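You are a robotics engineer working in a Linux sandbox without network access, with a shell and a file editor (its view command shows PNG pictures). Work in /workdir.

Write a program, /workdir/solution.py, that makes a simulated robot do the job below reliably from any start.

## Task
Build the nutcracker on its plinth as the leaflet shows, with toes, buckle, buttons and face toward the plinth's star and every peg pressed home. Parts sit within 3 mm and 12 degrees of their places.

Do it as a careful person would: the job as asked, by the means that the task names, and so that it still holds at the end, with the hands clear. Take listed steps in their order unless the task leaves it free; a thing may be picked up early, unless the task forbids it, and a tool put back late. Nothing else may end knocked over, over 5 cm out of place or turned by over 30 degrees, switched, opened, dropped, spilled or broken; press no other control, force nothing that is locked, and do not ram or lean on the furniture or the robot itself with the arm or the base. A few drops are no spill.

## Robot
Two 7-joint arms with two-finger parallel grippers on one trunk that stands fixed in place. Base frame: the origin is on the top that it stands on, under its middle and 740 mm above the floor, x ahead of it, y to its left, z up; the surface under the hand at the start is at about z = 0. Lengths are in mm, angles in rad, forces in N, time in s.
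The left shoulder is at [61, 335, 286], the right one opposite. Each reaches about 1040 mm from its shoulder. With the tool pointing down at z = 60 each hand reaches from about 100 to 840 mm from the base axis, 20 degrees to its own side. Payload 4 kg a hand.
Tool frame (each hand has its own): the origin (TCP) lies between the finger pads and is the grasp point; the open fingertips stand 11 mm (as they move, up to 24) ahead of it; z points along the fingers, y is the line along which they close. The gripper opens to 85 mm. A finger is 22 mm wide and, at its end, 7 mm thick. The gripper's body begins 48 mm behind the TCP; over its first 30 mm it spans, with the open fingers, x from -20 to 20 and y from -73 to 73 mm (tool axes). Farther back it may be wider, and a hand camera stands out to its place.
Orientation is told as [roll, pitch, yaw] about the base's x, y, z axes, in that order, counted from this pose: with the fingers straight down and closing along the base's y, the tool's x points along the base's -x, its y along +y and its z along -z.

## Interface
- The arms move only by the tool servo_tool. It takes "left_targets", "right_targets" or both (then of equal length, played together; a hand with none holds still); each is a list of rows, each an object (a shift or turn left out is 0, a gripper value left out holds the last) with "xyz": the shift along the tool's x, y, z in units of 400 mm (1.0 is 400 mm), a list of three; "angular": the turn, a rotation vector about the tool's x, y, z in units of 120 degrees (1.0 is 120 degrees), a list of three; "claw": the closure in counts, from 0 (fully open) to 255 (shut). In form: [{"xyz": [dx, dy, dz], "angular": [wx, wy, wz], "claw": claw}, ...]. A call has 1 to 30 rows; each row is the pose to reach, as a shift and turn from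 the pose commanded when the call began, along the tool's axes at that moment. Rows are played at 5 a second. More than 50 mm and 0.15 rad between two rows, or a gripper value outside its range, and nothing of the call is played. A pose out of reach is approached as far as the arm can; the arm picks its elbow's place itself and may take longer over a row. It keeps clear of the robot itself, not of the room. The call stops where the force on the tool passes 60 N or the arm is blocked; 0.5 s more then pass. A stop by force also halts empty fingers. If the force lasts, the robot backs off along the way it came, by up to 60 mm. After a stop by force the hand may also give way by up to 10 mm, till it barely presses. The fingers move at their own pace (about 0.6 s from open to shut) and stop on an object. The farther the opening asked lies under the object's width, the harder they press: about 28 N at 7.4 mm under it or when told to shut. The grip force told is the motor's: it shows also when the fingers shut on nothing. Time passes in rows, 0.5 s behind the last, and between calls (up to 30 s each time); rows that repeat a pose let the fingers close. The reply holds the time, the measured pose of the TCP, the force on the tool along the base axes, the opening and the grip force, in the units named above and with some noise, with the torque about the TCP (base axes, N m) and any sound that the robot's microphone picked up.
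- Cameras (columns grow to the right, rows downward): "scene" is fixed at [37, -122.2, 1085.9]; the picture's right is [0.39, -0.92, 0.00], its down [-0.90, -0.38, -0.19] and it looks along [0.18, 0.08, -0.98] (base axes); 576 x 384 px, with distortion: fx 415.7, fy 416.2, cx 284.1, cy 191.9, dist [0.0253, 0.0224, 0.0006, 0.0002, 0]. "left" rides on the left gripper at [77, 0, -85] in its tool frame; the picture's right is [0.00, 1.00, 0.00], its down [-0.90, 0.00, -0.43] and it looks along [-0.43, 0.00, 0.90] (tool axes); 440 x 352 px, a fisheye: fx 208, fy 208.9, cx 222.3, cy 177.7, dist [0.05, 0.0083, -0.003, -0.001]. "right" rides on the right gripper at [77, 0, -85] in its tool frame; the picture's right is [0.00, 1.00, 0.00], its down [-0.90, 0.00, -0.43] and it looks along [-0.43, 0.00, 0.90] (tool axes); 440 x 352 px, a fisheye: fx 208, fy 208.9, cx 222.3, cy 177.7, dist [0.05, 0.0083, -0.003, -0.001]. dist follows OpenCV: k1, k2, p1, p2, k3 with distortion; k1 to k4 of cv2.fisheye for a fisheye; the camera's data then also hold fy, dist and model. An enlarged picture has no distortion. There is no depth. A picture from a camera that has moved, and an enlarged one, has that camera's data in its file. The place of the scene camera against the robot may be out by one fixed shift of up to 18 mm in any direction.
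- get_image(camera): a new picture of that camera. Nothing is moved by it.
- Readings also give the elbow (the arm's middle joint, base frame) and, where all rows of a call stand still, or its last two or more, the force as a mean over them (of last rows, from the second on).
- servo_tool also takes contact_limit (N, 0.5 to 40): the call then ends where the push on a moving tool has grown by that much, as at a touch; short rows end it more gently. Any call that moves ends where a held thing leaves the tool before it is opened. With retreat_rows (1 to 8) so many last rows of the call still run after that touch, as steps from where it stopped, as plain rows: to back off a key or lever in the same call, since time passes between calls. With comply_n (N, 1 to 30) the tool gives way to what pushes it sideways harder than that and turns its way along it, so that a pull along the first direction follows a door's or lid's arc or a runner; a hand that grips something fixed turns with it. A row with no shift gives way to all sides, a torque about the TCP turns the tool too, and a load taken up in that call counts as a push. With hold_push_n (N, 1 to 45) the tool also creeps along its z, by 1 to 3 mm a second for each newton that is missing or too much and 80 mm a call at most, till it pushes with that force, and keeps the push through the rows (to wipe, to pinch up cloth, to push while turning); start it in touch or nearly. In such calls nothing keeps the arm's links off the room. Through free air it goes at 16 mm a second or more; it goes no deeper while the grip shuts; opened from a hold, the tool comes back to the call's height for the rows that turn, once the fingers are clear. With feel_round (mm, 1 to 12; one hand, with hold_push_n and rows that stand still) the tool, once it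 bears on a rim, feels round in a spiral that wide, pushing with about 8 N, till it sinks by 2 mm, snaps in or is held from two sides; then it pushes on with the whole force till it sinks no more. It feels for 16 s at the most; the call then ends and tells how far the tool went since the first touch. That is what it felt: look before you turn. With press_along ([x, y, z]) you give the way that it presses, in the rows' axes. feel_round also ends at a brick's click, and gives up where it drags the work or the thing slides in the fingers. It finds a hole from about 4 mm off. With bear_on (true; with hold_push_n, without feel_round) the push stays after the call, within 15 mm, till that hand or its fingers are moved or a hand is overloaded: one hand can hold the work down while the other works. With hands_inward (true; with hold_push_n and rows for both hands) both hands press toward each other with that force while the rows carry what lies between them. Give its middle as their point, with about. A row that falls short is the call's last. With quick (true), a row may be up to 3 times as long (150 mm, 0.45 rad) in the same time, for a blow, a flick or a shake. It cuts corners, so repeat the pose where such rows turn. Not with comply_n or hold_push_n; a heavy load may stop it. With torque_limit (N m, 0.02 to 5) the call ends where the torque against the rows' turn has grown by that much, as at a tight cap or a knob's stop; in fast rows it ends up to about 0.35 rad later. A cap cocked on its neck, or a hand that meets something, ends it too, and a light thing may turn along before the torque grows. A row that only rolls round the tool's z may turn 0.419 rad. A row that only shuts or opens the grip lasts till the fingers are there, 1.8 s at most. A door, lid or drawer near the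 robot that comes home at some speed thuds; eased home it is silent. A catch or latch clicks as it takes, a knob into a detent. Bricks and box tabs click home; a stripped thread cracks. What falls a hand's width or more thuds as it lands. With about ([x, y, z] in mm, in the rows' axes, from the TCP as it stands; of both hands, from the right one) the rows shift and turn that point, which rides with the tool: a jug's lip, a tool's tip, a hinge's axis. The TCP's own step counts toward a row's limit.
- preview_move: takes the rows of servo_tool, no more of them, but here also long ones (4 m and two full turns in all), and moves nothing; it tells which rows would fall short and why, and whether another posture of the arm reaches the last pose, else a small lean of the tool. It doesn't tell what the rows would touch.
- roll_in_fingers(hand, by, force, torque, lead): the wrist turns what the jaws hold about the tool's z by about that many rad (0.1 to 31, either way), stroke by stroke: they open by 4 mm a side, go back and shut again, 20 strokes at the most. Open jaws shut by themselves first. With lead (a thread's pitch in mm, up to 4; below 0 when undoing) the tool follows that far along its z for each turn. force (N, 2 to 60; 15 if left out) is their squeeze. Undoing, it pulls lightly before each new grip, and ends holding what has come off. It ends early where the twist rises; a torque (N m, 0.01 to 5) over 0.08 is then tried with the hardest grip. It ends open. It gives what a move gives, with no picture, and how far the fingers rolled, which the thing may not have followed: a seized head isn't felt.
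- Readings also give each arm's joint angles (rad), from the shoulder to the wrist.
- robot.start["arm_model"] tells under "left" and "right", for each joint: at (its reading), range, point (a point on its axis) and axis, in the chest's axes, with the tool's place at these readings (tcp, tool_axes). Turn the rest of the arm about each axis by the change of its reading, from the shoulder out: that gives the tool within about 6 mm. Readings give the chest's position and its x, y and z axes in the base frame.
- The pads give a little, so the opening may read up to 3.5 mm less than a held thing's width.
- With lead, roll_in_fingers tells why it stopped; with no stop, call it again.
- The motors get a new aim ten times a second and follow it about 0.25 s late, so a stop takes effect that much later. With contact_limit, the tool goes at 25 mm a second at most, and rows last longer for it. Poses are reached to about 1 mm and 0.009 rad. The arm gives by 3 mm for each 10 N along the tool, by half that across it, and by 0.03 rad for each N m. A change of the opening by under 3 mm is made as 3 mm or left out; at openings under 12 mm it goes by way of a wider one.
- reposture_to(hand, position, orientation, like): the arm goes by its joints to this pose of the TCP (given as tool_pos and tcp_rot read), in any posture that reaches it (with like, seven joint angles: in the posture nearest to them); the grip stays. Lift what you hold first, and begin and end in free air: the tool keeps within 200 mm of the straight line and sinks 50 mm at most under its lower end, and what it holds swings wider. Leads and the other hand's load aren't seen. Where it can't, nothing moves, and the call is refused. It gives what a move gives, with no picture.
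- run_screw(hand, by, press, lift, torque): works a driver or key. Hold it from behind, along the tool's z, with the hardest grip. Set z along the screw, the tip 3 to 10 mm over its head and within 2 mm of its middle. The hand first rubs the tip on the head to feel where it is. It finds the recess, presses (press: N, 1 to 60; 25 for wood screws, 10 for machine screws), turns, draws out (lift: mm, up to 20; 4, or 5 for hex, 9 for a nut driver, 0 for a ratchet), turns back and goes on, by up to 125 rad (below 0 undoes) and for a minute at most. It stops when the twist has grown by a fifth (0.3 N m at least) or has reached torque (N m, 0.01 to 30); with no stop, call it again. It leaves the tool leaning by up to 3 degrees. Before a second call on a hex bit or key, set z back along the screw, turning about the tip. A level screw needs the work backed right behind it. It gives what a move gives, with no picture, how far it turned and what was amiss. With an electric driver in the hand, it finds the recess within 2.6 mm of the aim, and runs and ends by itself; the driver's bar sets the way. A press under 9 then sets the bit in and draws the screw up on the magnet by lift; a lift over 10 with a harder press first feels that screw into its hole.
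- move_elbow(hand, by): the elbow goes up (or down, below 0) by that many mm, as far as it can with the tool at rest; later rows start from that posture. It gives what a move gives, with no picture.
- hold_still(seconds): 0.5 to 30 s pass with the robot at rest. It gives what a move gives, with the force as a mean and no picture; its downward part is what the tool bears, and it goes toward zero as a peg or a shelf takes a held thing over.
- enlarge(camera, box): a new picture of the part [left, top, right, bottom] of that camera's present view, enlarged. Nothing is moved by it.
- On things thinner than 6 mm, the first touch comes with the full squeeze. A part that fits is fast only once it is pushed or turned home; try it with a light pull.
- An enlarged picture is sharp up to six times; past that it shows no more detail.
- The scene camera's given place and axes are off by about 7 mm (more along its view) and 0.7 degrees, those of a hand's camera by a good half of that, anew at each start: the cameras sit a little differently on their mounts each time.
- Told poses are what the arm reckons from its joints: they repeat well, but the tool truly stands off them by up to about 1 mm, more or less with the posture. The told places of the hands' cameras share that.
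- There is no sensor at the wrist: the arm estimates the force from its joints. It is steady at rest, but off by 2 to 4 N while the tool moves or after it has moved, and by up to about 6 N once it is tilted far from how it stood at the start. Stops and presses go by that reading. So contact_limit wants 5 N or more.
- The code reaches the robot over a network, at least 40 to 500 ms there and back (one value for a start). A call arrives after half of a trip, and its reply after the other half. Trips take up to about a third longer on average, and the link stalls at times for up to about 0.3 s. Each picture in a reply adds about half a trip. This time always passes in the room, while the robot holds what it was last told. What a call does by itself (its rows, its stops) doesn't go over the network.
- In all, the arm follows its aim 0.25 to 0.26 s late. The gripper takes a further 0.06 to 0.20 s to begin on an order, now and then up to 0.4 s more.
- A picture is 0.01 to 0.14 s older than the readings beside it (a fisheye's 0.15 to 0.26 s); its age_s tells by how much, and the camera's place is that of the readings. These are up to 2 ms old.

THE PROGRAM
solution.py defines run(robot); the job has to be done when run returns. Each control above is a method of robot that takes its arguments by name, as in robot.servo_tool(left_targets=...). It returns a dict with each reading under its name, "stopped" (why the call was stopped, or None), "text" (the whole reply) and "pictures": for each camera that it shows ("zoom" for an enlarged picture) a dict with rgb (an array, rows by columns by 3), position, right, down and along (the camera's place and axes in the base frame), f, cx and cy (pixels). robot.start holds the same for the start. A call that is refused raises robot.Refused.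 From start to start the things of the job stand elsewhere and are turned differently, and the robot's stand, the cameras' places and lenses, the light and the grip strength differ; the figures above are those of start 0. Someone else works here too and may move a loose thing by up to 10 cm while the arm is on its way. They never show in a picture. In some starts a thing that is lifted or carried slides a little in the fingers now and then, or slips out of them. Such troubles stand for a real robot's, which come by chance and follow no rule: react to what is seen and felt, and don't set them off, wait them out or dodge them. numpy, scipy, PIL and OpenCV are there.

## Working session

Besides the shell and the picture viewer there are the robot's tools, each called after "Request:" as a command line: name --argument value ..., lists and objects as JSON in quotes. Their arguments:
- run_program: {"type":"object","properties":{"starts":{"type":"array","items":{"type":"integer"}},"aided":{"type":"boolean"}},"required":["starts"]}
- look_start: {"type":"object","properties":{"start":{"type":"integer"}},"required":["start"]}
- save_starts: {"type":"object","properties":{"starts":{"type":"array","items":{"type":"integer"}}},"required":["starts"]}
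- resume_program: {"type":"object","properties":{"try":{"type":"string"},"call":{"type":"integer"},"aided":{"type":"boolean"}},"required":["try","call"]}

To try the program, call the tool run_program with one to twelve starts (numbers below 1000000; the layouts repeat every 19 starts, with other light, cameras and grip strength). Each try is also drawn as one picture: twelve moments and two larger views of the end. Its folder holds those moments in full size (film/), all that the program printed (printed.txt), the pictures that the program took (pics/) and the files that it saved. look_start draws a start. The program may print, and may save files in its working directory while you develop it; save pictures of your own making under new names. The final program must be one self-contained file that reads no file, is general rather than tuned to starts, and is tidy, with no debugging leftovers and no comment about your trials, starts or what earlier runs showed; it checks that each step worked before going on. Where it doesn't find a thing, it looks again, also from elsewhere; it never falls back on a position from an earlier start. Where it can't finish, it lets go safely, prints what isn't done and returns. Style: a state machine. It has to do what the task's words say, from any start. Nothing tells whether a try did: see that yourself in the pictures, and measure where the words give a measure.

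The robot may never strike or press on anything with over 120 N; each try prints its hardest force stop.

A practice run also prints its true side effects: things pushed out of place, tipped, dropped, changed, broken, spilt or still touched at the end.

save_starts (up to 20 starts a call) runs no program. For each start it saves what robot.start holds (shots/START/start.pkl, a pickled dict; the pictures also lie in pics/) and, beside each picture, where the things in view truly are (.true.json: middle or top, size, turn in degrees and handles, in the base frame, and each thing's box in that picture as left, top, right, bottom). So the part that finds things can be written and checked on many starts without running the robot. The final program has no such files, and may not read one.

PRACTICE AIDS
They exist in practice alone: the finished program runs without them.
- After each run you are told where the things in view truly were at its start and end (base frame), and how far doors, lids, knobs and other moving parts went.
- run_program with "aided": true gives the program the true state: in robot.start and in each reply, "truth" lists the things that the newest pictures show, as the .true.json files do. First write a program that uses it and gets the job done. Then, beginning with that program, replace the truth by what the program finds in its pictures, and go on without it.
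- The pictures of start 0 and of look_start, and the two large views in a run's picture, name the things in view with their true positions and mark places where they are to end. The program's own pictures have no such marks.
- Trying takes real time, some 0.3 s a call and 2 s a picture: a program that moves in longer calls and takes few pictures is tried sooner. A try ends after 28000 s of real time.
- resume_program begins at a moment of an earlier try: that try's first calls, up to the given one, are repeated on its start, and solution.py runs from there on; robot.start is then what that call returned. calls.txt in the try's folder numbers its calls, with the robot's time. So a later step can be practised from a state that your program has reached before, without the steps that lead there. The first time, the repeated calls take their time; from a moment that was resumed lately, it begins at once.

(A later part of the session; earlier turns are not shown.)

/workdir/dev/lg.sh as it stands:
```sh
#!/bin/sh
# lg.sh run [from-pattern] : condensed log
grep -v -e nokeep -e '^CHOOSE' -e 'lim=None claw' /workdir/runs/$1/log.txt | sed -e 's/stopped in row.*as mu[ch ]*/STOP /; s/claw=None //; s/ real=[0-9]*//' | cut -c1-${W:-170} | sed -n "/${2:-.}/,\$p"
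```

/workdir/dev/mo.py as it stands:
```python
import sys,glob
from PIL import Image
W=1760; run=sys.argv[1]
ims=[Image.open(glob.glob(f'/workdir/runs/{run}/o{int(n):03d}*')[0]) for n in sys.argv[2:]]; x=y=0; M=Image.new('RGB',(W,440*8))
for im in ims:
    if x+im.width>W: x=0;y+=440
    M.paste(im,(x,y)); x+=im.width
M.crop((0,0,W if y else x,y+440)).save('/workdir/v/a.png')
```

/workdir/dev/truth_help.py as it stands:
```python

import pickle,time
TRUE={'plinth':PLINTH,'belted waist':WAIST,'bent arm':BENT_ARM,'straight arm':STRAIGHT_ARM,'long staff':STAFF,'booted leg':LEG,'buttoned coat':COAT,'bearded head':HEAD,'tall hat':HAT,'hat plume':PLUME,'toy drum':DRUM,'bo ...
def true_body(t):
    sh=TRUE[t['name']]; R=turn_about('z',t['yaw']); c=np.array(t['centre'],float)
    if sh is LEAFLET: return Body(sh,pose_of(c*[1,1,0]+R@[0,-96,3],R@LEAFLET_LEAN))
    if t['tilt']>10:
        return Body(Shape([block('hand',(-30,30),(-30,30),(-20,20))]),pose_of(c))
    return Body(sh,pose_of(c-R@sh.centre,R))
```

View /workdir/runs/015_start3/film.png

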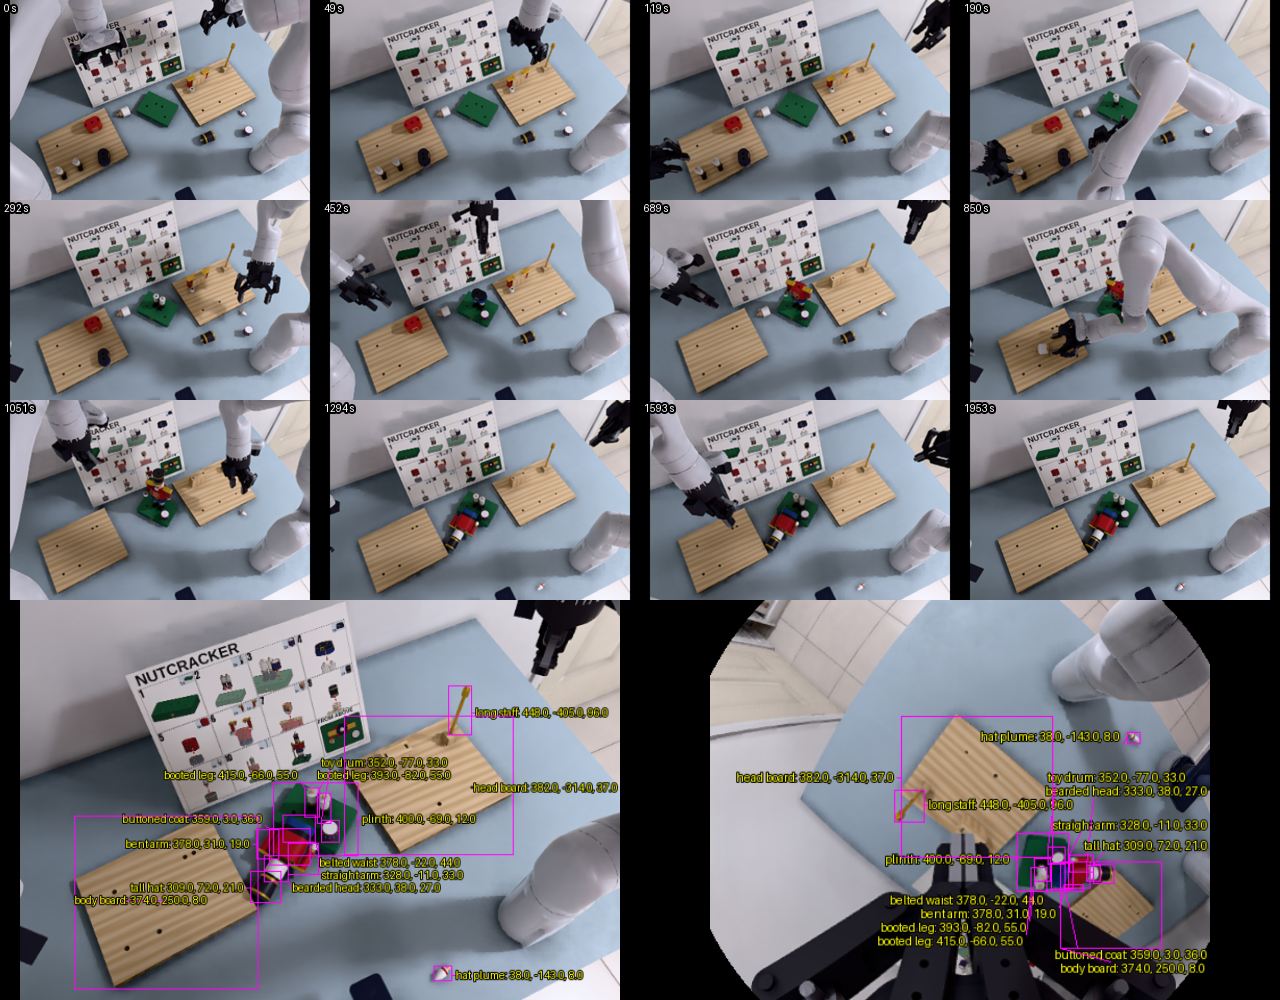

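```bash
cd /workdir/dev; cat hooks.py
```

```text
# ======== dev hooks
import time,pickle,traceback,os
np.set_printoptions(precision=1,suppress=True,linewidth=200)
_L=open('log.txt','w'); _S=dict(n=0,calls=0,job=None,t0=time.time()); _DUMP=[]
def log(*a): print(*a,file=_L,flush=True)
def _overlay(view,bodies,others=[]):
    im=view.rgb.copy()
    for b,c in zip(bodies,[(0,255,255),(255,0,255),(255,255,0)]*9):
        P=visible_edges(view,b,[o for o in bodies if o is not b]+others,2.0)[0]
        for u in view.project(carry(b.pose,P)): cv2.circle(im,(int(u[0]*16),int(u[1]*16)),9,c,-1,cv2.LINE_AA,4)
    return im
def _save(tag,views,bodies,others=[]):
    _S['n']+=1; name=f"o{_S['n']:03d}_{tag}.jpg".replace(' ','_')
    cv2.imwrite(name,np.hstack([_overlay(v,bodies,others) for v in views])[...,::-1],[1,88]); return name[:4]
def _wrap(cls,name,after=None,before=None):
    f=getattr(cls,name)
    def g(*a,**k):
        if before: before(*a,**k)
        r=f(*a,**k)
        if after: after(r,*a,**k)
        return r
    g.__name__=name; setattr(cls,name,g)
_call=Link.call
def call(self,control,**k):
    _S['calls']+=1
    try: r=_call(self,control,**k)
    except Setback as e:
        _S['calls']-=1; log('   REFUSED',e,np.round(self.readings.get(k.get('hand','left')+'_joint angles'),2).tolist(),np.round(k.get('like',0),2).tolist(),np.round(k.get('position',0)).tolist()); raise
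    h=k.get('hand') or k.get('camera') or ('left' if 'left_targets' in k else 'right')
    for t in r.get('truth') or []: _S[t['name']]=t
    if control=='servo_tool':
        rows=k[h+'_targets']
        if not _S.get('push') and (r['stopped'] or r.get('heard') or 'claw' in rows[0] or k.get('contact_limit',9)!=9):
            j=_S['job']; a=[a for a in j.arms if a.hand==h][0]; off=''
            if a.load and j.spot is not None and 'claw' not in rows[0]: off=j.offset(a.pose@a.grip)[0]
            log(f"    #{_S['calls']} {h[0]} lim={k.get('contact_limit')} claw={rows[0].get('claw')} w={r[h+'_grip_width']} F={np.array(r[h+'_force'])} off={off} {str(r['stopped'] or '')[:70]} {r.get('heard') or ''}")
        if _S.get('push'): _S['push'].append(f"{(Arm.pose.fget(_S['job'].arm)[2,3]-_S['home'][2,3]):.1f}/{r[h+'_force'][2]:.0f}{r.get('heard') or ''}{'!' if r['stopped'] else ''}")
    elif r.get('stopped') or r.get('heard'): log(f"    #{_S['calls']} {control} {r.get('stopped')} {r.get('heard')}")
    return r
Link.call=call
for _n in 'survey take_stock choose locate pick inspect carry lay_down set_aside align insert verify press recover finish'.split():
    def _b(job,*a,_n=_n): _S['job']=job; log(f"{_n.upper()} {job.part.name if job.part else ''} #{_S['calls']} t={job.link.readings['t']:.0f} real={time.time()-_S['t0']:.0f}",*a)
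    _wrap(Job,_n,before=_b)
def _d(b): return f"{b.centre} tilt {degrees_between(b.pose[:3,2],UP):.0f}"
_wrap(Room,'find_parts',lambda r,room,views,parts:[log('  ',room.extent.ravel(),'figure',room.figure.pose[:3,3],[b.centre for b in room.boards]),log('  ','; '.join(f"{p.name} {_d(p.body) if p.body else None}" for p in parts)),[_save('survey',views[k:k+4],room.scene()[4:],room.scene()[:4]) for k in range(0,len(views),4)]])
_wrap(Job,'calibrate',lambda r,job,arm:log('   mount',(inverse(CAMERA_MOUNT)@arm.mount)[:3,3],job.room.figure.pose[:3,3]))
def _dump(tag,room,part,views,**k):
    if DUMP:
        B=lambda b:(b.shape.bulks,[(s.corners,s.paint) for s in b.shape.solids],b.pose) if b.shape not in _NAMED else (_NAMED[b.shape],b.pose)
        pickle.dump(dict(tag=tag,part=part.name,views=[dict(rgb=v.rgb,f=v.f,cx=v.middle[0],cy=v.middle[1],pose=v.pose,hiders=[B(b) for b in v.hiders]) for v in views],cast=room.usual_cast,
          scene=[B(b) for b in room.scene([room.figure,part.body])],figure=B(room.figure),**k),open(f"d{_S['n']+1:03d}.pkl",'wb'))
_NAMED={v:k for k,v in globals().items() if isinstance(v,Shape)}
_judge=judge
def judge(*a,**k):
    t=_judge(*a,**k); _S.setdefault('trials',[]).append(t); return t
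def _tr():
    T=_S.pop('trials',[]); b=max(T,key=lambda t:t.score) if T else None
    return f"first {T[0].share:.2f}/{T[0].quality:.1f}"+(f" best[{[t is b for t in T].index(True)}] {b.share:.2f}/{b.quality:.1f}" if len(T)>1 else '') if T else ''
_wrap(Room,'pin_down',lambda r,room,part,views,*a:log('   pin',_save('pin_'+part.name,views,[part.body],room.scene([part.body])),r and round(r,0),_d(part.body),_tr()),before=lambda room,part,views,*a:[_S.pop('trials',0),_dump('pin',room,part,views,pose=part.body.pose)])
_follow=Room.follow
def follow(room,part,pose,views,scene):
    _S.pop('trials',0)
    if not _S.get('ing'): _dump('follow',room,part,views,pose=pose)
    r=_follow(room,part,pose,views,scene); c=pose_of(part.shape.centre)
    _S['fol']=f"{_tr()} moved {np.array(gap_between(r@c,pose@c)) if r is not None else None}"
    if not _S.get('ing'): log('   follow',_save('follow_'+part.name,views,[Body(part.shape,pose if r is None else r)],scene),_S['fol'])
    return r
Room.follow=follow
_gauge=Room.gauge
def gauge(room,part,pose,views):
    _S['ing']=True; r=None; f0=room.figure.pose; _dump('gauge',room,part,views,pose=pose); _S['fol']=''
    try: r=_gauge(room,part,pose,views); return r
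    finally:
        _S['ing']=False; o=_S['job'].offset(r) if r is not None else None
        log('   gauge',_save('gauge_'+part.name,views,[Body(part.shape,pose if r is None else r),room.figure],room.scene([room.figure,part.body])),o and f'off {o[0]} {o[1]:.1f}',f'fig {(room.figure.pose-f0)[:3,3]}',_S['fol'])
Room.gauge=gauge
def _pl(p,*a):
    if not p: return log('   plan None')
    g=p.grasp; log(f"   plan {p.arm.hand[0]} c={p.cost:.1f} g={g['cost']:.1f} w={g['width']:.0f}+{p.spare} as={g['aside']:.0f} at={g['tool'][:3,3]} lean {degrees_between(p.pick.inner[:3,2],-UP) if p.pick else -1:.0f}/{degrees_between(p.place.inner[:3,2],-UP):.0f} {p.goal.seat or p.goal.pose[:3,3]}")
_wrap(Planner,'plan',_pl); _wrap(Planner,'freeing',_pl)
_wrap(Arm,'push',lambda r,arm,home,*a:log(' '.join(_S.pop('push')),'side',((arm.pose-home)[:3,3]@_S['job'].room.figure.pose[:3,:3])[:2],'F',arm.force),before=lambda arm,home,*a:_S.update(push=[f"    push #{_S['calls']}"],home=home))
def _mine(o): return (isinstance(o,type) or callable(o) and hasattr(o,'__code__')) and globals().get(getattr(o,'__name__','')) is o
class _P(pickle.Pickler):
    def persistent_id(s,o): return _NAMED.get(o) if isinstance(o,Shape) else o.__name__ if _mine(o) else 'robot' if o is _S['job'].link.robot else 'none' if isinstance(o,View) and not _S.get('kv') else None
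    def reducer_override(s,o):
        if isinstance(o,tuple) and hasattr(o,'_fields'): return type(o),tuple(o)
        if _mine(type(o)): return _new,(type(o),),{k:(v if k!='_skins' else {}) for k,v in o.__dict__.items() if k not in('smooth','chances') and not callable(v)}
        return NotImplemented
def _new(c): return c.__new__(c)
def _keep(name):
    def keep(job,*a):
        _S['job']=job; job.link.readings.pop('pictures',None)
        with open(f"state{_S['calls']}_{name}.pkl",'wb') as f: _P(f).dump(job)
        if name==STOP_AT: raise SystemError('stop')
    return keep
for _n in 'choose pick carry align insert verify press'.split(): _wrap(Job,_n,before=_keep(_n))
def _keep_views(room,views,parts):
    _S['kv']=True; _S['job'].link.readings.pop('pictures',None)
    with open(f"stock{_S['calls']}.pkl",'wb') as f: _P(f).dump(_S['job'])
    _S['kv']=False
_wrap(Room,'find_parts',before=_keep_views)
def _resume(robot):
    class U(pickle.Unpickler):
        def persistent_load(s,i): return robot if i=='robot' else None if i=='none' else globals()[i]
    job=U(open(RESUME,'rb')).load(); n,name=RESUME.split('state')[-1][:-4].split('_',1); _S['calls']=int(n); job.views=[]
    first=[getattr(job,name)]; job.survey=lambda: first.pop()() if first else Job.survey(job)
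    return job
def run(robot):
    job=_resume(robot) if RESUME else Job(robot)
    try: job.run()
    except SystemError: pass
    except Exception: log(traceback.format_exc()); print(traceback.format_exc()[-900:])
    log('END t',job.link.readings['t'],'real',round(time.time()-_S['t0']),'calls',_S['calls'],'cpu',round(time.process_time()),'rss',__import__('resource').getrusage(0).ru_maxrss//1024,os.getcwd(),os.cpu_count(),os.path.exists('/workdir/runs'))
DUMP=True
RESUME=None
STOP_AT=None
```

```bash
cd /workdir/dev; W=190 ./lg.sh 015_start3 "LOCATE plume" | head -50; echo; W=190 ./lg.sh 015_start3 | grep -e push -e '^INSERT' -e '^PRESS' -e '^VERIFY'
```

```text
LOCATE plume #659 t=1042
   pin o073 inf [ 244.9 -367.8    7.9] tilt 89 first 0.70/2.2 best[0] 0.70/2.2
PICK plume #670 t=1067
   plan r c=10.3 g=3.8 w=15+13.0 as=0 at=[  4.  -22.9  15.5] lean 16/105 (0, 12, 242)
   follow o074 first 0.78/2.4 moved [0.7 0.4]
INSPECT plume #680 t=1089
   follow o075 first 0.88/1.5 moved [0.6 1.3]
CARRY plume #682 t=1090
   plan r c=3.6 g=0.0 w=16+None as=0 at=[  3.9 -23.   14.9] lean -1/106 (0, 12, 242)
   REFUSED reposture_to was refused: it found no way there; nothing moved [-0.7, 0.72, -0.72, 2.34, -0.53, 1.18, 0.02] [-0.57, 1.07, -0.47, 2.34, -1.49, 1.41, 0.15] [407.0, -100.0, 295.0]
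   REFUSED reposture_to was refused: it found no way there; nothing moved [-0.7, 0.72, -0.72, 2.34, -0.53, 1.18, 0.02] [-0.65, 0.9, -0.61, 2.34, -1.0, 1.3, 0.08] [260.0, -98.0, 309.0]
ALIGN plume #688 t=1104
   gauge o076 off [-1.4 -1.2 37.8] 0.5 fig [ 2.8  1.4 -0. ] first 0.70/-0.2 moved [2.9 0.5]
   gauge o077 off [-0.1  0.2 21.3] 0.5 fig [-0.1 -0.8  0. ] first 0.67/-0.2 best[2] 0.69/-0.1 moved [0.2 0.4]
INSERT plume #697 t=1111
    #699 r lim=7 w=14.9 F=[ 2.1 -0.4  2.6] off=[ 0.1 -0.3  8.1] STOP 
    #702 r lim=7 w=14.9 F=[ 1.  -0.3  2.3] off=[1.6 0.1 7.5] STOP 
    push #702 6.7/3 5.7/4 5.4/6 5.4/7 4.9/9 4.8/10 side [0.7 0.1] F [ 1.2  0.4 10.2]
   gauge o078 off [-1.5 -1.4  8.1] 4.7 fig [-1.8 -0.  -1.8] first 0.68/-0.2 best[2] 0.66/-0.2 moved [4.9 2.3]
RECOVER plume #712 t=1124 the peg missed its hole
INSPECT plume #715 t=1127
   follow o079 first 0.61/-0.2 best[0] 0.61/-0.2 moved [3.1 2.6]
CARRY plume #717 t=1128
   plan r c=2.7 g=0.0 w=16+None as=0 at=[  3.9 -22.8  17.1] lean -1/98 (0, 12, 242)
ALIGN plume #722 t=1139
   gauge o080 None fig [0. 0. 0.] 
RECOVER plume #726 t=1141 the figure is not where it was
SURVEY plume #726 t=1141
    #747 reposture_to stopped (right hand): the held thing left the tool; the commanded pose is now the measured one thud, thud
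TAKE_STOCK plume #749 t=1175
   [ -50.  765. -665.  615.] figure [400.7 -68.2   0. ] [array([ 382.4, -314.2,   37.1]), array([374.6, 250.2,   8. ])]
   staff [ 447.6 -405.7   96.6] tilt 0
INSPECT plume #757 t=1186
   follow o083 first 0.06/-2.2 best[1] 0.00/0.0 moved None
CARRY plume #759 t=1188
   plan r c=2.8 g=0.0 w=16+None as=0 at=[  3.9 -22.8  17.1] lean -1/98 (0, 12, 242)
RECOVER plume #763 t=1199 it slipped out of the fingers
LOCATE plume #763 t=1199
   pin o084 None [332.9 -29.1  13.6] tilt 64 
RECOVER plume #773 t=1217 it is not where it was seen
SURVEY plume #773 t=1217
TAKE_STOCK plume #799 t=1249
   [ -50.  765. -665.  615.] figure [400.5 -68.9   0. ] [array([ 382.4, -313.9,   37. ]), array([374.4, 248.9,   8.1])]
   plume [327.6  43.   14.7] tilt 61; staff [ 447.9 -405.    95.3] tilt 1
LOCATE plume #812 t=1266
   pin o088 None [344.8  50.1  12.3] tilt 101 first 0.12/1.7 best[0] 0.12/1.7
RECOVER plume #819 t=1280 it is not where it was seen
SURVEY plume #819 t=1280
TAKE_STOCK plume #843 t=1308
   [ -50.  765. -665.  615.] figure [400.7 -68.2   0.1] [array([ 382.2, -313.6,   37.1]), array([374.7, 250.2,   7.9])]

INSERT first leg #98 t=155
    push #100 4.3/4 4.3/6 4.3/8 4.3/10 2.9/9 1.5/9 0.1/9snap side [0.2 0. ] F [-1.5  1.   9.1]
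VERIFY first leg #111 t=168
INSERT second leg #145 t=218
    push #147 5.3/5 5.3/7 5.3/8 5.3/10 5.1/11 4.8/13 4.6/15 4.1/16 side [0.1 0.2] F [-0.1  3.3 16.3]
VERIFY second leg #162 t=234
PRESS second leg #165 t=236
    push #169 7.0/2 7.0/4 7.0/5 6.8/8 6.8/10 6.8/11 6.8/13 6.6/14 5.7/15 2.5/14snap side [0.4 1.4] F [ 1.4  0.9 13.7]
VERIFY second leg #183 t=256
INSERT drum #226 t=335
    push #228 3.4/1 3.4/7 3.4/9 1.5/7 0.8/8snap side [0.1 0.1] F [0.7 1.5 8. ]
VERIFY drum #237 t=347
INSERT waist #277 t=418
    push #279 0.6/2 0.6/4 0.6/5 side [0.3 0.4] F [2.5 2.7 5.2]
VERIFY waist #289 t=430
INSERT coat #323 t=482
    push #325 4.8/3 4.8/4 4.8/6 4.7/7 4.4/9 3.3/10 2.9/11 2.6/11 -0.0/10snap side [-0.5 -0.2] F [ 2.7  3.1 10. ]
VERIFY coat #338 t=498
INSERT straight arm #382 t=567
    push #384 0.0/2 -0.2/3 -0.6/5 -1.3/6 side [-0.4  0.6] F [-0.4 -2.   6.2]
VERIFY straight arm #395 t=580
INSERT bent arm #435 t=648
    push #437 0.3/1 -0.2/2 -0.6/4 -1.4/5 -1.8/6 side [-1.8  0.1] F [2.3 0.4 5.8]
VERIFY bent arm #449 t=662
INSERT head #563 t=899
    push #565 4.8/2 4.8/5 4.7/7 4.6/8 4.5/10 3.9/12 1.8/10 0.9/10snap side [-1.6 -0.5] F [-1.9 -0.1 10.5]
VERIFY head #577 t=914
INSERT hat #620 t=996
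    push #622 4.0/0 4.0/3 4.0/5 3.7/6 side [0.7 0.1] F [-3.7  1.   5.9]
VERIFY hat #633 t=1009
PRESS hat #636 t=1010
    push #644 6.2/1 5.4/1 4.2/2 4.2/4 4.0/7 4.1/8 2.0/8 1.0/8snap side [0.1 0.2] F [0.9 2.9 7.7]
VERIFY hat #656 t=1041
INSERT plume #697 t=1111
    push #702 6.7/3 5.7/4 5.4/6 5.4/7 4.9/9 4.8/10 side [0.7 0.1] F [ 1.2  0.4 10.2]
```

```bash
cd /workdir/dev; cat p4_arm.py
```

```text
# ---------------------------------------------------------------- moving an arm

TALL_HEIGHT = 275.0     # a hand on its way stays over the leaflet and the figure till those are found,
LOOSE_HEIGHT = 88.0     # always over any part that may lie or stand about,
WAY_GAP = 14.0          # and so far from all that is known
GIVE, TWIST_GIVE = 0.15, 3e-5       # the arm's give: mm for each N (twice that along the tool), rad for each N mm
OVER_FINGERS = pose_of(rot=turn_about("x", -13))    # a camera turned so sees its target clear of the fingers


class Setback(Exception):
    """A step did not work out."""


class Refusal(Setback):
    """The robot would not do a call."""


class NoWay(Setback):
    """No way through the air is clear."""


class FigureLost(Setback):
    """The plinth has to be found again."""


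class Link:
    """The robot's controls and its newest readings."""

    def __init__(self, robot):
        self.robot, self.readings, self.snaps = robot, dict(robot.start), 0

    def call(self, control, **arguments):
        try:
            reply = getattr(self.robot, control)(**arguments)
        except self.robot.Refused as refusal:
            raise Refusal(f"{control} was refused: {refusal}") from refusal
        self.readings.update(reply)
        self.snaps += any(sound in str(reply.get("heard")) for sound in ("snap", "click"))
        return reply


class Arm:
    """One arm with its hand, its camera and what it holds."""

    def __init__(self, link, hand):
        start = link.robot.start
        self.link, self.hand, self.other = link, hand, None
        self.chain = Chain(start["arm_model"][hand], start["chest position"])
        self.mirror = np.array([1, np.sign(self.chain.shoulder[1]), 1])
        self.lens, self.mount, self.calibrated = start["pictures"][hand], CAMERA_MOUNT, False
        self.aim, self.settled, self.way_back = self.pose, True, []
        self.load, self.grip, self.held_width = None, None, 0.0
        self.floor, self.parked, self.random = TALL_HEIGHT, None, np.random.default_rng(1)
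        self.refused = np.full((1, 7), np.inf)

    @property
    def pose(self):
        rot = Rotation.from_euler("xyz", self.link.readings[self.hand + "_tcp_rot"]).as_matrix()
        return pose_of(self.link.readings[self.hand + "_tool_pos"], rot @ FINGERS_DOWN)

    @property
    def joints(self):
        return np.array(self.link.readings[self.hand + "_joint angles"])

    @property
    def width(self):
        return float(np.clip(self.link.readings[self.hand + "_grip_width"], 0, 85))

    @property
    def force(self):
        return np.array(self.link.readings[self.hand + "_force"])

    def bodies(self, joints=None):
        """The hand, the upper arm and the forearm, in the present posture or another."""
        tool, points, _ = self.chain.forward(self.joints if joints is None else joints)
        return [Body(hand_shape(round(self.width)), self.pose if joints is None else tool)] + [
            Body(limb_shape(round(length)), pose_of(points[k], frame_along(points[k + 2] - points[k])))
            for k, length in zip((1, 3), self.chain.lengths)]

    def held(self):
        return [Body(self.load, self.pose @ self.grip)] if self.load else []

    def balls(self):
        """Balls in the tool's frame that fill the hand and its load."""
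        return balls_for([self.width], self.load, self.grip[None] if self.load else None)[0]

    def way_gaps(self, obstacles, tools, balls):
        """The room that the hand has at these poses on a way through the air."""
        lowest = (carry(tools, balls[..., :3])[..., 2] - balls[..., 3]).min(-1)
        return np.minimum(gaps_at(obstacles, tools, balls), lowest - self.floor + WAY_GAP)

    def limb_gaps(self, obstacles, joints):
        """The room that the limbs have in these postures; there is none in those that were refused."""
        unlike = np.abs(joints[:, None] - self.refused)[..., :6].max(2).min(1)
        return np.minimum(self.chain.limb_gaps(obstacles, joints), unlike * 100)

    def posture_gaps(self, obstacles, joints):
        return np.minimum(self.way_gaps(obstacles, self.chain.forward(joints)[0], self.balls()),
                          self.limb_gaps(obstacles, joints))

    def climb(self, obstacles, tools, balls):
        """The poses raised till they are in free air, slanting off the arm's own base where that is near,
        and the least gap on the way up."""
        tools, least, low = tools.copy(), np.full(len(tools), FAR), np.arange(len(tools))
        outward = (tools[:, :3, 3] - self.chain.shoulder) * (1, 1, 0)
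        slants = np.linalg.norm(outward, axis=1) < 150
        for number in range(24):
            low = low[self.way_gaps(obstacles, tools[low], balls[low]) < WAY_GAP + 5]
            if not len(low):
                break
            least[low] = np.minimum(least[low], gaps_at(obstacles, tools[low], balls[low, :len(hand_balls(0))]))
            for k in [low[slants[low]]] if number > 1 and slants[low].any() else []:
                least[k] = np.minimum(least[k], gaps_at(obstacles, tools[k], balls[k]) + 3)
            tools[low, :3, 3] += 15 * UP + 8 * unit(outward[low]) * slants[low, None]
        least[low] = 0
        return tools, least

    def postures(self, obstacles, inner, *outers):
        """For straight ways from inner poses to outer ones: the best postures at all of these, and their cost."""
        first, fine = self.chain.refine(inner[:, None], self.chain.sketch(inner, (0, 25, -25, 50, -50)), 4)
        joints = np.repeat(first[:, :, None], 1 + len(outers), 2)
        costs = np.where(fine, np.array([0, 0.3, 0.3, 1, 1] * 2) + 0.03 * np.abs(first - self.joints).sum(-1), np.inf)
        worst = np.zeros(costs.shape)
        for number, poses in enumerate((inner, *outers)):
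            which, kind = np.nonzero(np.isfinite(costs + worst))
            if len(which):
                there, fine = self.chain.refine(poses[which], first[which, kind], 6 if number else 1)
                joints[which, kind, number], gaps = there, self.limb_gaps(obstacles, there)
                cost = (np.maximum(40 - gaps, 0) / 40 + self.chain.strain(there)
                        + np.maximum(np.abs(there - first[which, kind]).max(1) - 0.6, 0) * 4)
                worst[which, kind] = np.maximum(worst[which, kind], np.where(fine & (gaps > WAY_GAP), cost, np.inf))
        return joints[np.arange(len(inner)), (costs + worst).argmin(1)], (costs + worst).min(1)

    def route(self, obstacles, goal):
        """Postures that lead from the present one to the goal, the hand kept low and clear."""
        start, gaps = self.joints, functools.partial(self.posture_gaps, obstacles)
        blends = start + (goal - start) * np.linspace(0, 1, 5)[:, None]
        raised = shifted(self.chain.forward(blends)[0], UP * np.reshape((40, 100, 180, 300), (-1, 1, 1)))
        raised, fine = self.chain.refine(raised, np.broadcast_to(blends, (4, 5, 7)), 8)
        upright = blends * (1, 0, 1, 0, 1, 1, 1) + (0, 0, 0, 1.2, 0, 0, 0)
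        others = np.concatenate([raised[fine], upright])
        others = np.concatenate([others] + [others + self.random.normal(0, s, others.shape) for s in (0.2, 0.4, 0.6)])
        others = others[(self.chain.leeway(others).min(1) > 0.1) & (gaps(others) > WAY_GAP)]
        nodes = np.concatenate([[start, goal], others])
        needed = min(WAY_GAP, gaps(nodes[:2]).min() - 2)
        costs = np.linalg.norm((nodes[:, None] - nodes) * (1, 1.5, 1, 1.5, 0.5, 0.7, 0.3), axis=2) + 0.1
        checked = set()
        for _ in range(400):
            lengths, before = dijkstra(costs, indices=0, return_predecessors=True)
            if np.isinf(lengths[1]):
                break
            path = [1]
            while path[0]:
                path.insert(0, before[path[0]])
            for a, b in zip(path, path[1:]):
                if (a, b) not in checked:
                    checked.add((a, b))
                    count = int(np.abs(nodes[b] - nodes[a]) @ (25, 30, 20, 25, 15, 15, 6)) + 3
                    if gaps(np.linspace(nodes[a], nodes[b], count)).min() < needed:
                        costs[a, b] = costs[b, a] = np.inf
                        break
            else:
                return nodes[path]
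        raise NoWay("no clear way")

    def hop(self, start, goal, pose=None):
        """Goes by the joints from one posture to another, by halves if that is far, sags or is refused."""
        tools = self.chain.forward(np.linspace(start, goal, 7))[0]
        pose, heights, span = tools[-1] if pose is None else pose, tools[:, 2, 3], np.abs(goal - start).max()
        if span < 1.0 and heights.min() > min(heights[0], heights[-1]) - 25:
            try:
                reply = self.link.call(
                    "reposture_to", hand=self.hand, position=pose[:3, 3].tolist(), like=goal.tolist(),
                    orientation=Rotation.from_matrix(pose[:3, :3] @ FINGERS_DOWN).as_euler("xyz").tolist())
            except Refusal:
                if span < 0.4:
                    self.refused = np.vstack([self.refused, goal])
                    raise
            else:
                self.aim, self.settled = pose, False
                if reply["stopped"] or gap_between(self.pose, pose)[0] > 5:
                    self.aim = self.pose
                    raise Setback(f"the way was blocked: {reply['stopped']}")
                return
        self.hop(start, (start + goal) / 2)
        self.hop((start + goal) / 2, goal, pose)

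    def travel(self, obstacles, pose, joints):
        """Goes through the air to a pose in this posture."""
        lack = WAY_GAP - self.way_gaps([], self.aim[None], self.balls())[0]
        if lack > 2:
            self.go(shifted(self.aim, UP * (lack + 4)), 12)
        nodes = self.route(obstacles, joints)
        stops = np.concatenate([nodes[:1]] + [np.linspace(a, b, int(np.abs(b - a).max()) + 2)[1:]
                                              for a, b in zip(nodes, nodes[1:])])
        for number in range(1, len(stops)):
            self.hop(stops[number - 1], stops[number], pose if number == len(stops) - 1 else None)
            if self.emptied():
                raise Setback("it slipped out of the fingers")

    def emptied(self):
        """Whether the fingers have shut on the place of their load."""
        return bool(self.load) and self.width < self.held_width - 5

    def slide(self, goal, step=25.0, rest=0, claw=None, **limits):
        """Moves the tool straight to a pose. Tells whether nothing stopped it."""
        start, self.settled = self.aim, False
        twist = np.r_[goal[:3, 3] - start[:3, 3], rotvec_of(goal[:3, :3] @ start[:3, :3].T)]
        far = np.linalg.norm(twist[:3])
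        count = int(max(far / step, np.linalg.norm(twist[3:]) / 0.1)) + 1
        poses = nudged(start, twist * np.minimum(np.arange(1, count + rest + 1) / count, 1)[:, None], start[:3, 3])
        for batch in np.array_split(poses, -(-len(poses) // 30)):
            rows = [dict(xyz=(row[:3, 3] / 400).tolist(), angular=(rotvec_of(row[:3, :3]) / np.radians(120)).tolist(),
                         **({} if claw is None else {"claw": claw})) for row in inverse(self.aim) @ batch]
            reply = self.link.call("servo_tool", **{self.hand + "_targets": rows}, **limits)
            self.aim = batch[-1]
            if reply["stopped"]:
                share = np.clip((self.pose[:3, 3] - start[:3, 3]) @ twist[:3] / (far ** 2 + 1e-9), 0, 1)
                self.aim = nudged(start, twist * share, start[:3, 3])
                return False
        return True

    def go(self, goal, step=25.0, **limits):
        """Moves the tool straight to a pose through free air."""
        went = self.slide(goal, step, **limits)
        far, angle = gap_between(self.pose, goal)
        if not went or far > 3 or angle > 2:
            self.aim = self.aim if not went else self.pose
            raise Setback("the hand fell short" if went else "the hand met something")

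    def enter(self, goal, step=5.0):
        """Moves gently among things, and remembers the way back."""
        self.way_back.append(self.aim)
        self.go(goal, step, contact_limit=9)

    def push(self, home, point, most):
        """Pushes down toward a pose of the tool, harder by steps, allowing for the arm's give under a force
        that acts at a point. Ends at a snap, at the most force, or past that pose."""
        give = np.r_[GIVE * (UP + home[2, 2] * home[:3, 2]), TWIST_GIVE * np.cross(point - home[:3, 3], UP)]
        snaps, level = self.link.snaps, self.pose[2, 3]
        for _ in range(30):
            force = max(self.pose[2, 3] - level, 0) / give[2]
            if self.link.snaps > snaps or force > most or self.pose[2, 3] < home[2, 3] - 2.5:
                return
            level -= 1.2
            twist = -give * (force + 2)
            twist[2] = level - home[2, 3]
            if not self.slide(nudged(home, twist, home[:3, 3])):
                return

    def withdraw(self):
        while self.way_back:
            self.slide(self.way_back.pop(), 12)

    def relax(self):
        """Stops pushing, without moving."""
        self.slide(self.pose, rest=1)

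    def open_to(self, width):
        claw = np.interp(width, (0, 12, 39, 62, 85), (255, 208, 140, 74, 0))
        self.slide(self.aim, rest=3, claw=int(round(claw)))

    def photograph(self, point, radius):
        """An enlarged picture of what lies within a radius of a point."""
        if not self.settled:
            self.link.call("hold_still", seconds=0.5)
            self.settled = True
        local = carry(inverse(self.pose @ self.mount), point)
        off_axis = np.arctan2(np.hypot(*local[:2]), local[2])
        bent = off_axis * np.polyval([*self.lens["dist"][::-1], 1], off_axis ** 2)
        middle = (self.lens["cx"], self.lens["cy"]) + unit(local[:2]) * bent * self.lens["f"]
        size = np.array(self.lens["rgb"].shape[1::-1])
        half = int(np.clip(self.lens["f"] * np.arctan(radius / np.linalg.norm(local)), size[0] / 12, size[1] / 2 - 1))
        middle = np.clip(np.round(middle), half, size - half).astype(int)
        reply = self.link.call("enlarge", camera=self.hand, box=[*(middle - half).tolist(), *(middle + half).tolist()])
        return View(reply["pictures"]["zoom"], self.pose @ self.mount, self.bodies() + self.other.bodies())

    def vantage(self, obstacles, hiders, target, ways, distance, costs):
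        """The best pose and posture to look at a target from one of these ways."""
        line = target + ways[:, None] * np.linspace(25, distance, 24)[:, None]
        costs = costs + np.maximum(12 - clearance(hiders, line, 0), 0) * 0.5
        cameras = pose_of(target + ways * distance, frame_along(-ways))[:, None] @ pose_of(
            rot=turn_about("z", np.arange(0, 360, 30))) @ OVER_FINGERS
        tools, costs = (cameras @ inverse(self.mount)).reshape(-1, 4, 4), np.repeat(costs, 12)
        free = np.nonzero(self.way_gaps(obstacles, tools, self.balls()) > WAY_GAP + 10)[0]
        free = free[np.argsort(costs[free])[:300]]
        tools = tools[free]
        if len(free):
            joints, strain = self.postures(obstacles, tools)
            costs = costs[free] + strain + 0.15 * np.abs(joints[:, 0] - self.joints).sum(1)
            if np.isfinite(costs).any():
                return tools[costs.argmin()], joints[costs.argmin(), 0]
        raise Setback("no place to look from")


def ways_up(azimuths, elevations):
    """Unit vectors for all pairs of these angles (degrees), with the angles of each."""
    azimuth, elevation = (a.ravel() for a in np.meshgrid(azimuths, elevations))
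    return (turn_about("z", azimuth) @ turn_about("y", -elevation))[..., 0], azimuth, elevation
```

```bash
cd /workdir/dev; python3 mo.py 015_start3 76 77 78 79 80; sed -n 695,730p ../runs/015_start3/calls.txt | cut -c1-200
```

```text
695 1109.7 s enlarge
696 1109.8 s enlarge
697 1111.2 s servo_tool
698 1112.4 s servo_tool
699 1114.0 s servo_tool
700 1114.8 s servo_tool
701 1115.6 s servo_tool
702 1117.3 s servo_tool
703 1118.1 s servo_tool
704 1118.8 s servo_tool
705 1119.6 s servo_tool
706 1120.4 s servo_tool
707 1121.2 s servo_tool
708 1121.9 s servo_tool
709 1122.9 s servo_tool
710 1123.9 s hold_still
711 1124.0 s enlarge
712 1124.1 s enlarge
713 1125.6 s servo_tool
714 1126.3 s servo_tool
715 1127.3 s servo_tool
716 1128.4 s hold_still
717 1128.4 s enlarge
718 1131.7 s reposture_to
719 1134.7 s reposture_to
720 1136.2 s reposture_to
721 1138.0 s reposture_to
722 1139.2 s reposture_to
723 1140.2 s hold_still
724 1140.3 s enlarge
725 1141.4 s hold_still
726 1141.5 s enlarge
727 1143.6 s reposture_to
728 1145.8 s reposture_to
729 1148.0 s reposture_to
730 1149.1 s hold_still
```

View /workdir/dev/v/a.png

```text
The path /workdir/dev/v/a.png does not exist. Please provide a valid path.
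```

```bash
cd /workdir/dev; cat mo.py; ls v ../v 2>/dev/null | head; cat dv.py
```

```text
import sys,glob
from PIL import Image
W=1760; run=sys.argv[1]
ims=[Image.open(glob.glob(f'/workdir/runs/{run}/o{int(n):03d}*')[0]) for n in sys.argv[2:]]; x=y=0; M=Image.new('RGB',(W,440*8))
for im in ims:
    if x+im.width>W: x=0;y+=440
    M.paste(im,(x,y)); x+=im.width
M.crop((0,0,W if y else x,y+440)).save('/workdir/v/a.png')
../v:
a.png
b.png
import pickle,time,os,glob,sys
_D=os.path.dirname(os.path.abspath(__file__))
for _f in sorted(glob.glob(_D+'/p[0-9]*.py'))+[_D+'/truth_help.py']: exec(compile(open(_f).read(),_f,'exec'))
from PIL import Image,ImageDraw
np.set_printoptions(precision=2,suppress=True,linewidth=170)
def overlay(view,bodies,scale=1,others=[]):
    im=cv2.resize(view.rgb,None,fx=scale,fy=scale,interpolation=cv2.INTER_CUBIC)
    for b in bodies:
        P=visible_edges(view,b,[o for o in bodies if o is not b]+others,1.0)[0]
        for u in (view.project(carry(b.pose,P))+.5)*scale-.5: cv2.circle(im,(int(u[0]*16),int(u[1]*16)),10,(0,255,255),-1,cv2.LINE_AA,4)
    return im
def sheet(ims,out='/workdir/v/a.png',cols=4,size=440,labels=None):
    rows=(len(ims)+cols-1)//cols; M=Image.new('RGB',(size*cols,size*rows))
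    for k,a in enumerate(ims):
        im=Image.fromarray(a); s=size/max(im.size)
        if s!=1: im=im.resize((int(im.width*s),int(im.height*s)),Image.LANCZOS)
        ImageDraw.Draw(im).text((3,3),str(labels[k] if labels else k),fill=(255,0,255)); M.paste(im,((k%cols)*size,(k//cols)*size))
    M.save(out)
class FakeLink:
    def __init__(s,start): s.robot=type('R',(),dict(start=start))(); s.readings=dict(start)
def load(n):
    """data of exp3 -> (views with .tag/.tool, truth)"""
    D=pickle.load(open(glob.glob(f'{_D}/../runs/01[0-9]_start{n}/shots2.pkl')[-1],'rb'))
    link=FakeLink(pickle.load(open(f'{_D}/../shots/{n%19}/start.pkl','rb'))); A={h:Arm(link,h) for h in HANDS}; V=[]
    for s in D['shots']:
        link.readings.update(s['read']); v=View(s,s['tool']@CAMERA_MOUNT,A['left'].bodies()+A['right'].bodies()); v.tag,v.tool,v.hand=s['tag'],s['tool'],s['hand']; V.append(v)
    return V,D['truth']
def arms_of(n):
    link=FakeLink(pickle.load(open(f'{_D}/../shots/{n%19}/start.pkl','rb'))); A=[Arm(link,h) for h in HANDS]; A[0].other,A[1].other=A[1],A[0]; return A
def err(body,T):
    ts=[t for t in T if TRUE[t['name']] is body.shape]; t=min(ts,key=lambda t:np.linalg.norm(body.centre-t['centre']))
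    R=body.pose[:3,:3]; yaw=np.degrees(np.arctan2(R[1,0],R[0,0]))
    return f"d={body.centre-t['centre']} tilt {np.degrees(np.arccos(R[2,2])):.0f}/{t['tilt']} yaw {yaw:.0f}/{t['yaw']:.0f}"
def _body(b):
    if isinstance(b[0],str): return Body(globals()[b[0]],b[1])
    return Body(Shape([Solid(c,PAINTS[p]) for c,p in b[1]],b[0]),b[2])
def dump(run,n):
    d=pickle.load(open(f'/workdir/runs/{run}/d{n:03d}.pkl','rb'))
    d['scene']=[_body(b) for b in d['scene']]; d['figure']=_body(d['figure']); V=[]
    part=[p for p in list_parts() if p.name==d['part']][0]; d['part']=part
    for v in d['views']:
        V.append(View(v,v['pose'],[_body(b) for b in v['hiders']]).develop(d['scene']+[d['figure'],Body(part.shape,d['pose'])],d['cast']))
    d['views']=V; return d
def _new(c): return c.__new__(c)
def state(path):
    """a pickled job of a run"""
    class U(pickle.Unpickler):
        def persistent_load(s,i): return None if i in('robot','none') else globals()[i]
    job=U(open(glob.glob('/workdir/runs/'+path)[0],'rb')).load()
    for v in job.views:
        if v: v.smooth=cv2.GaussianBlur(v.rgb.astype(np.float32),(0,0),0.8); v.develop(job.room.scene(),job.room.usual_cast)
    return job
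def truth(n):
    import json; d=json.load(open(f'/workdir/shots/{n%19}/pics/000_scene.true.json')); return d if isinstance(d,list) else d['things']
```

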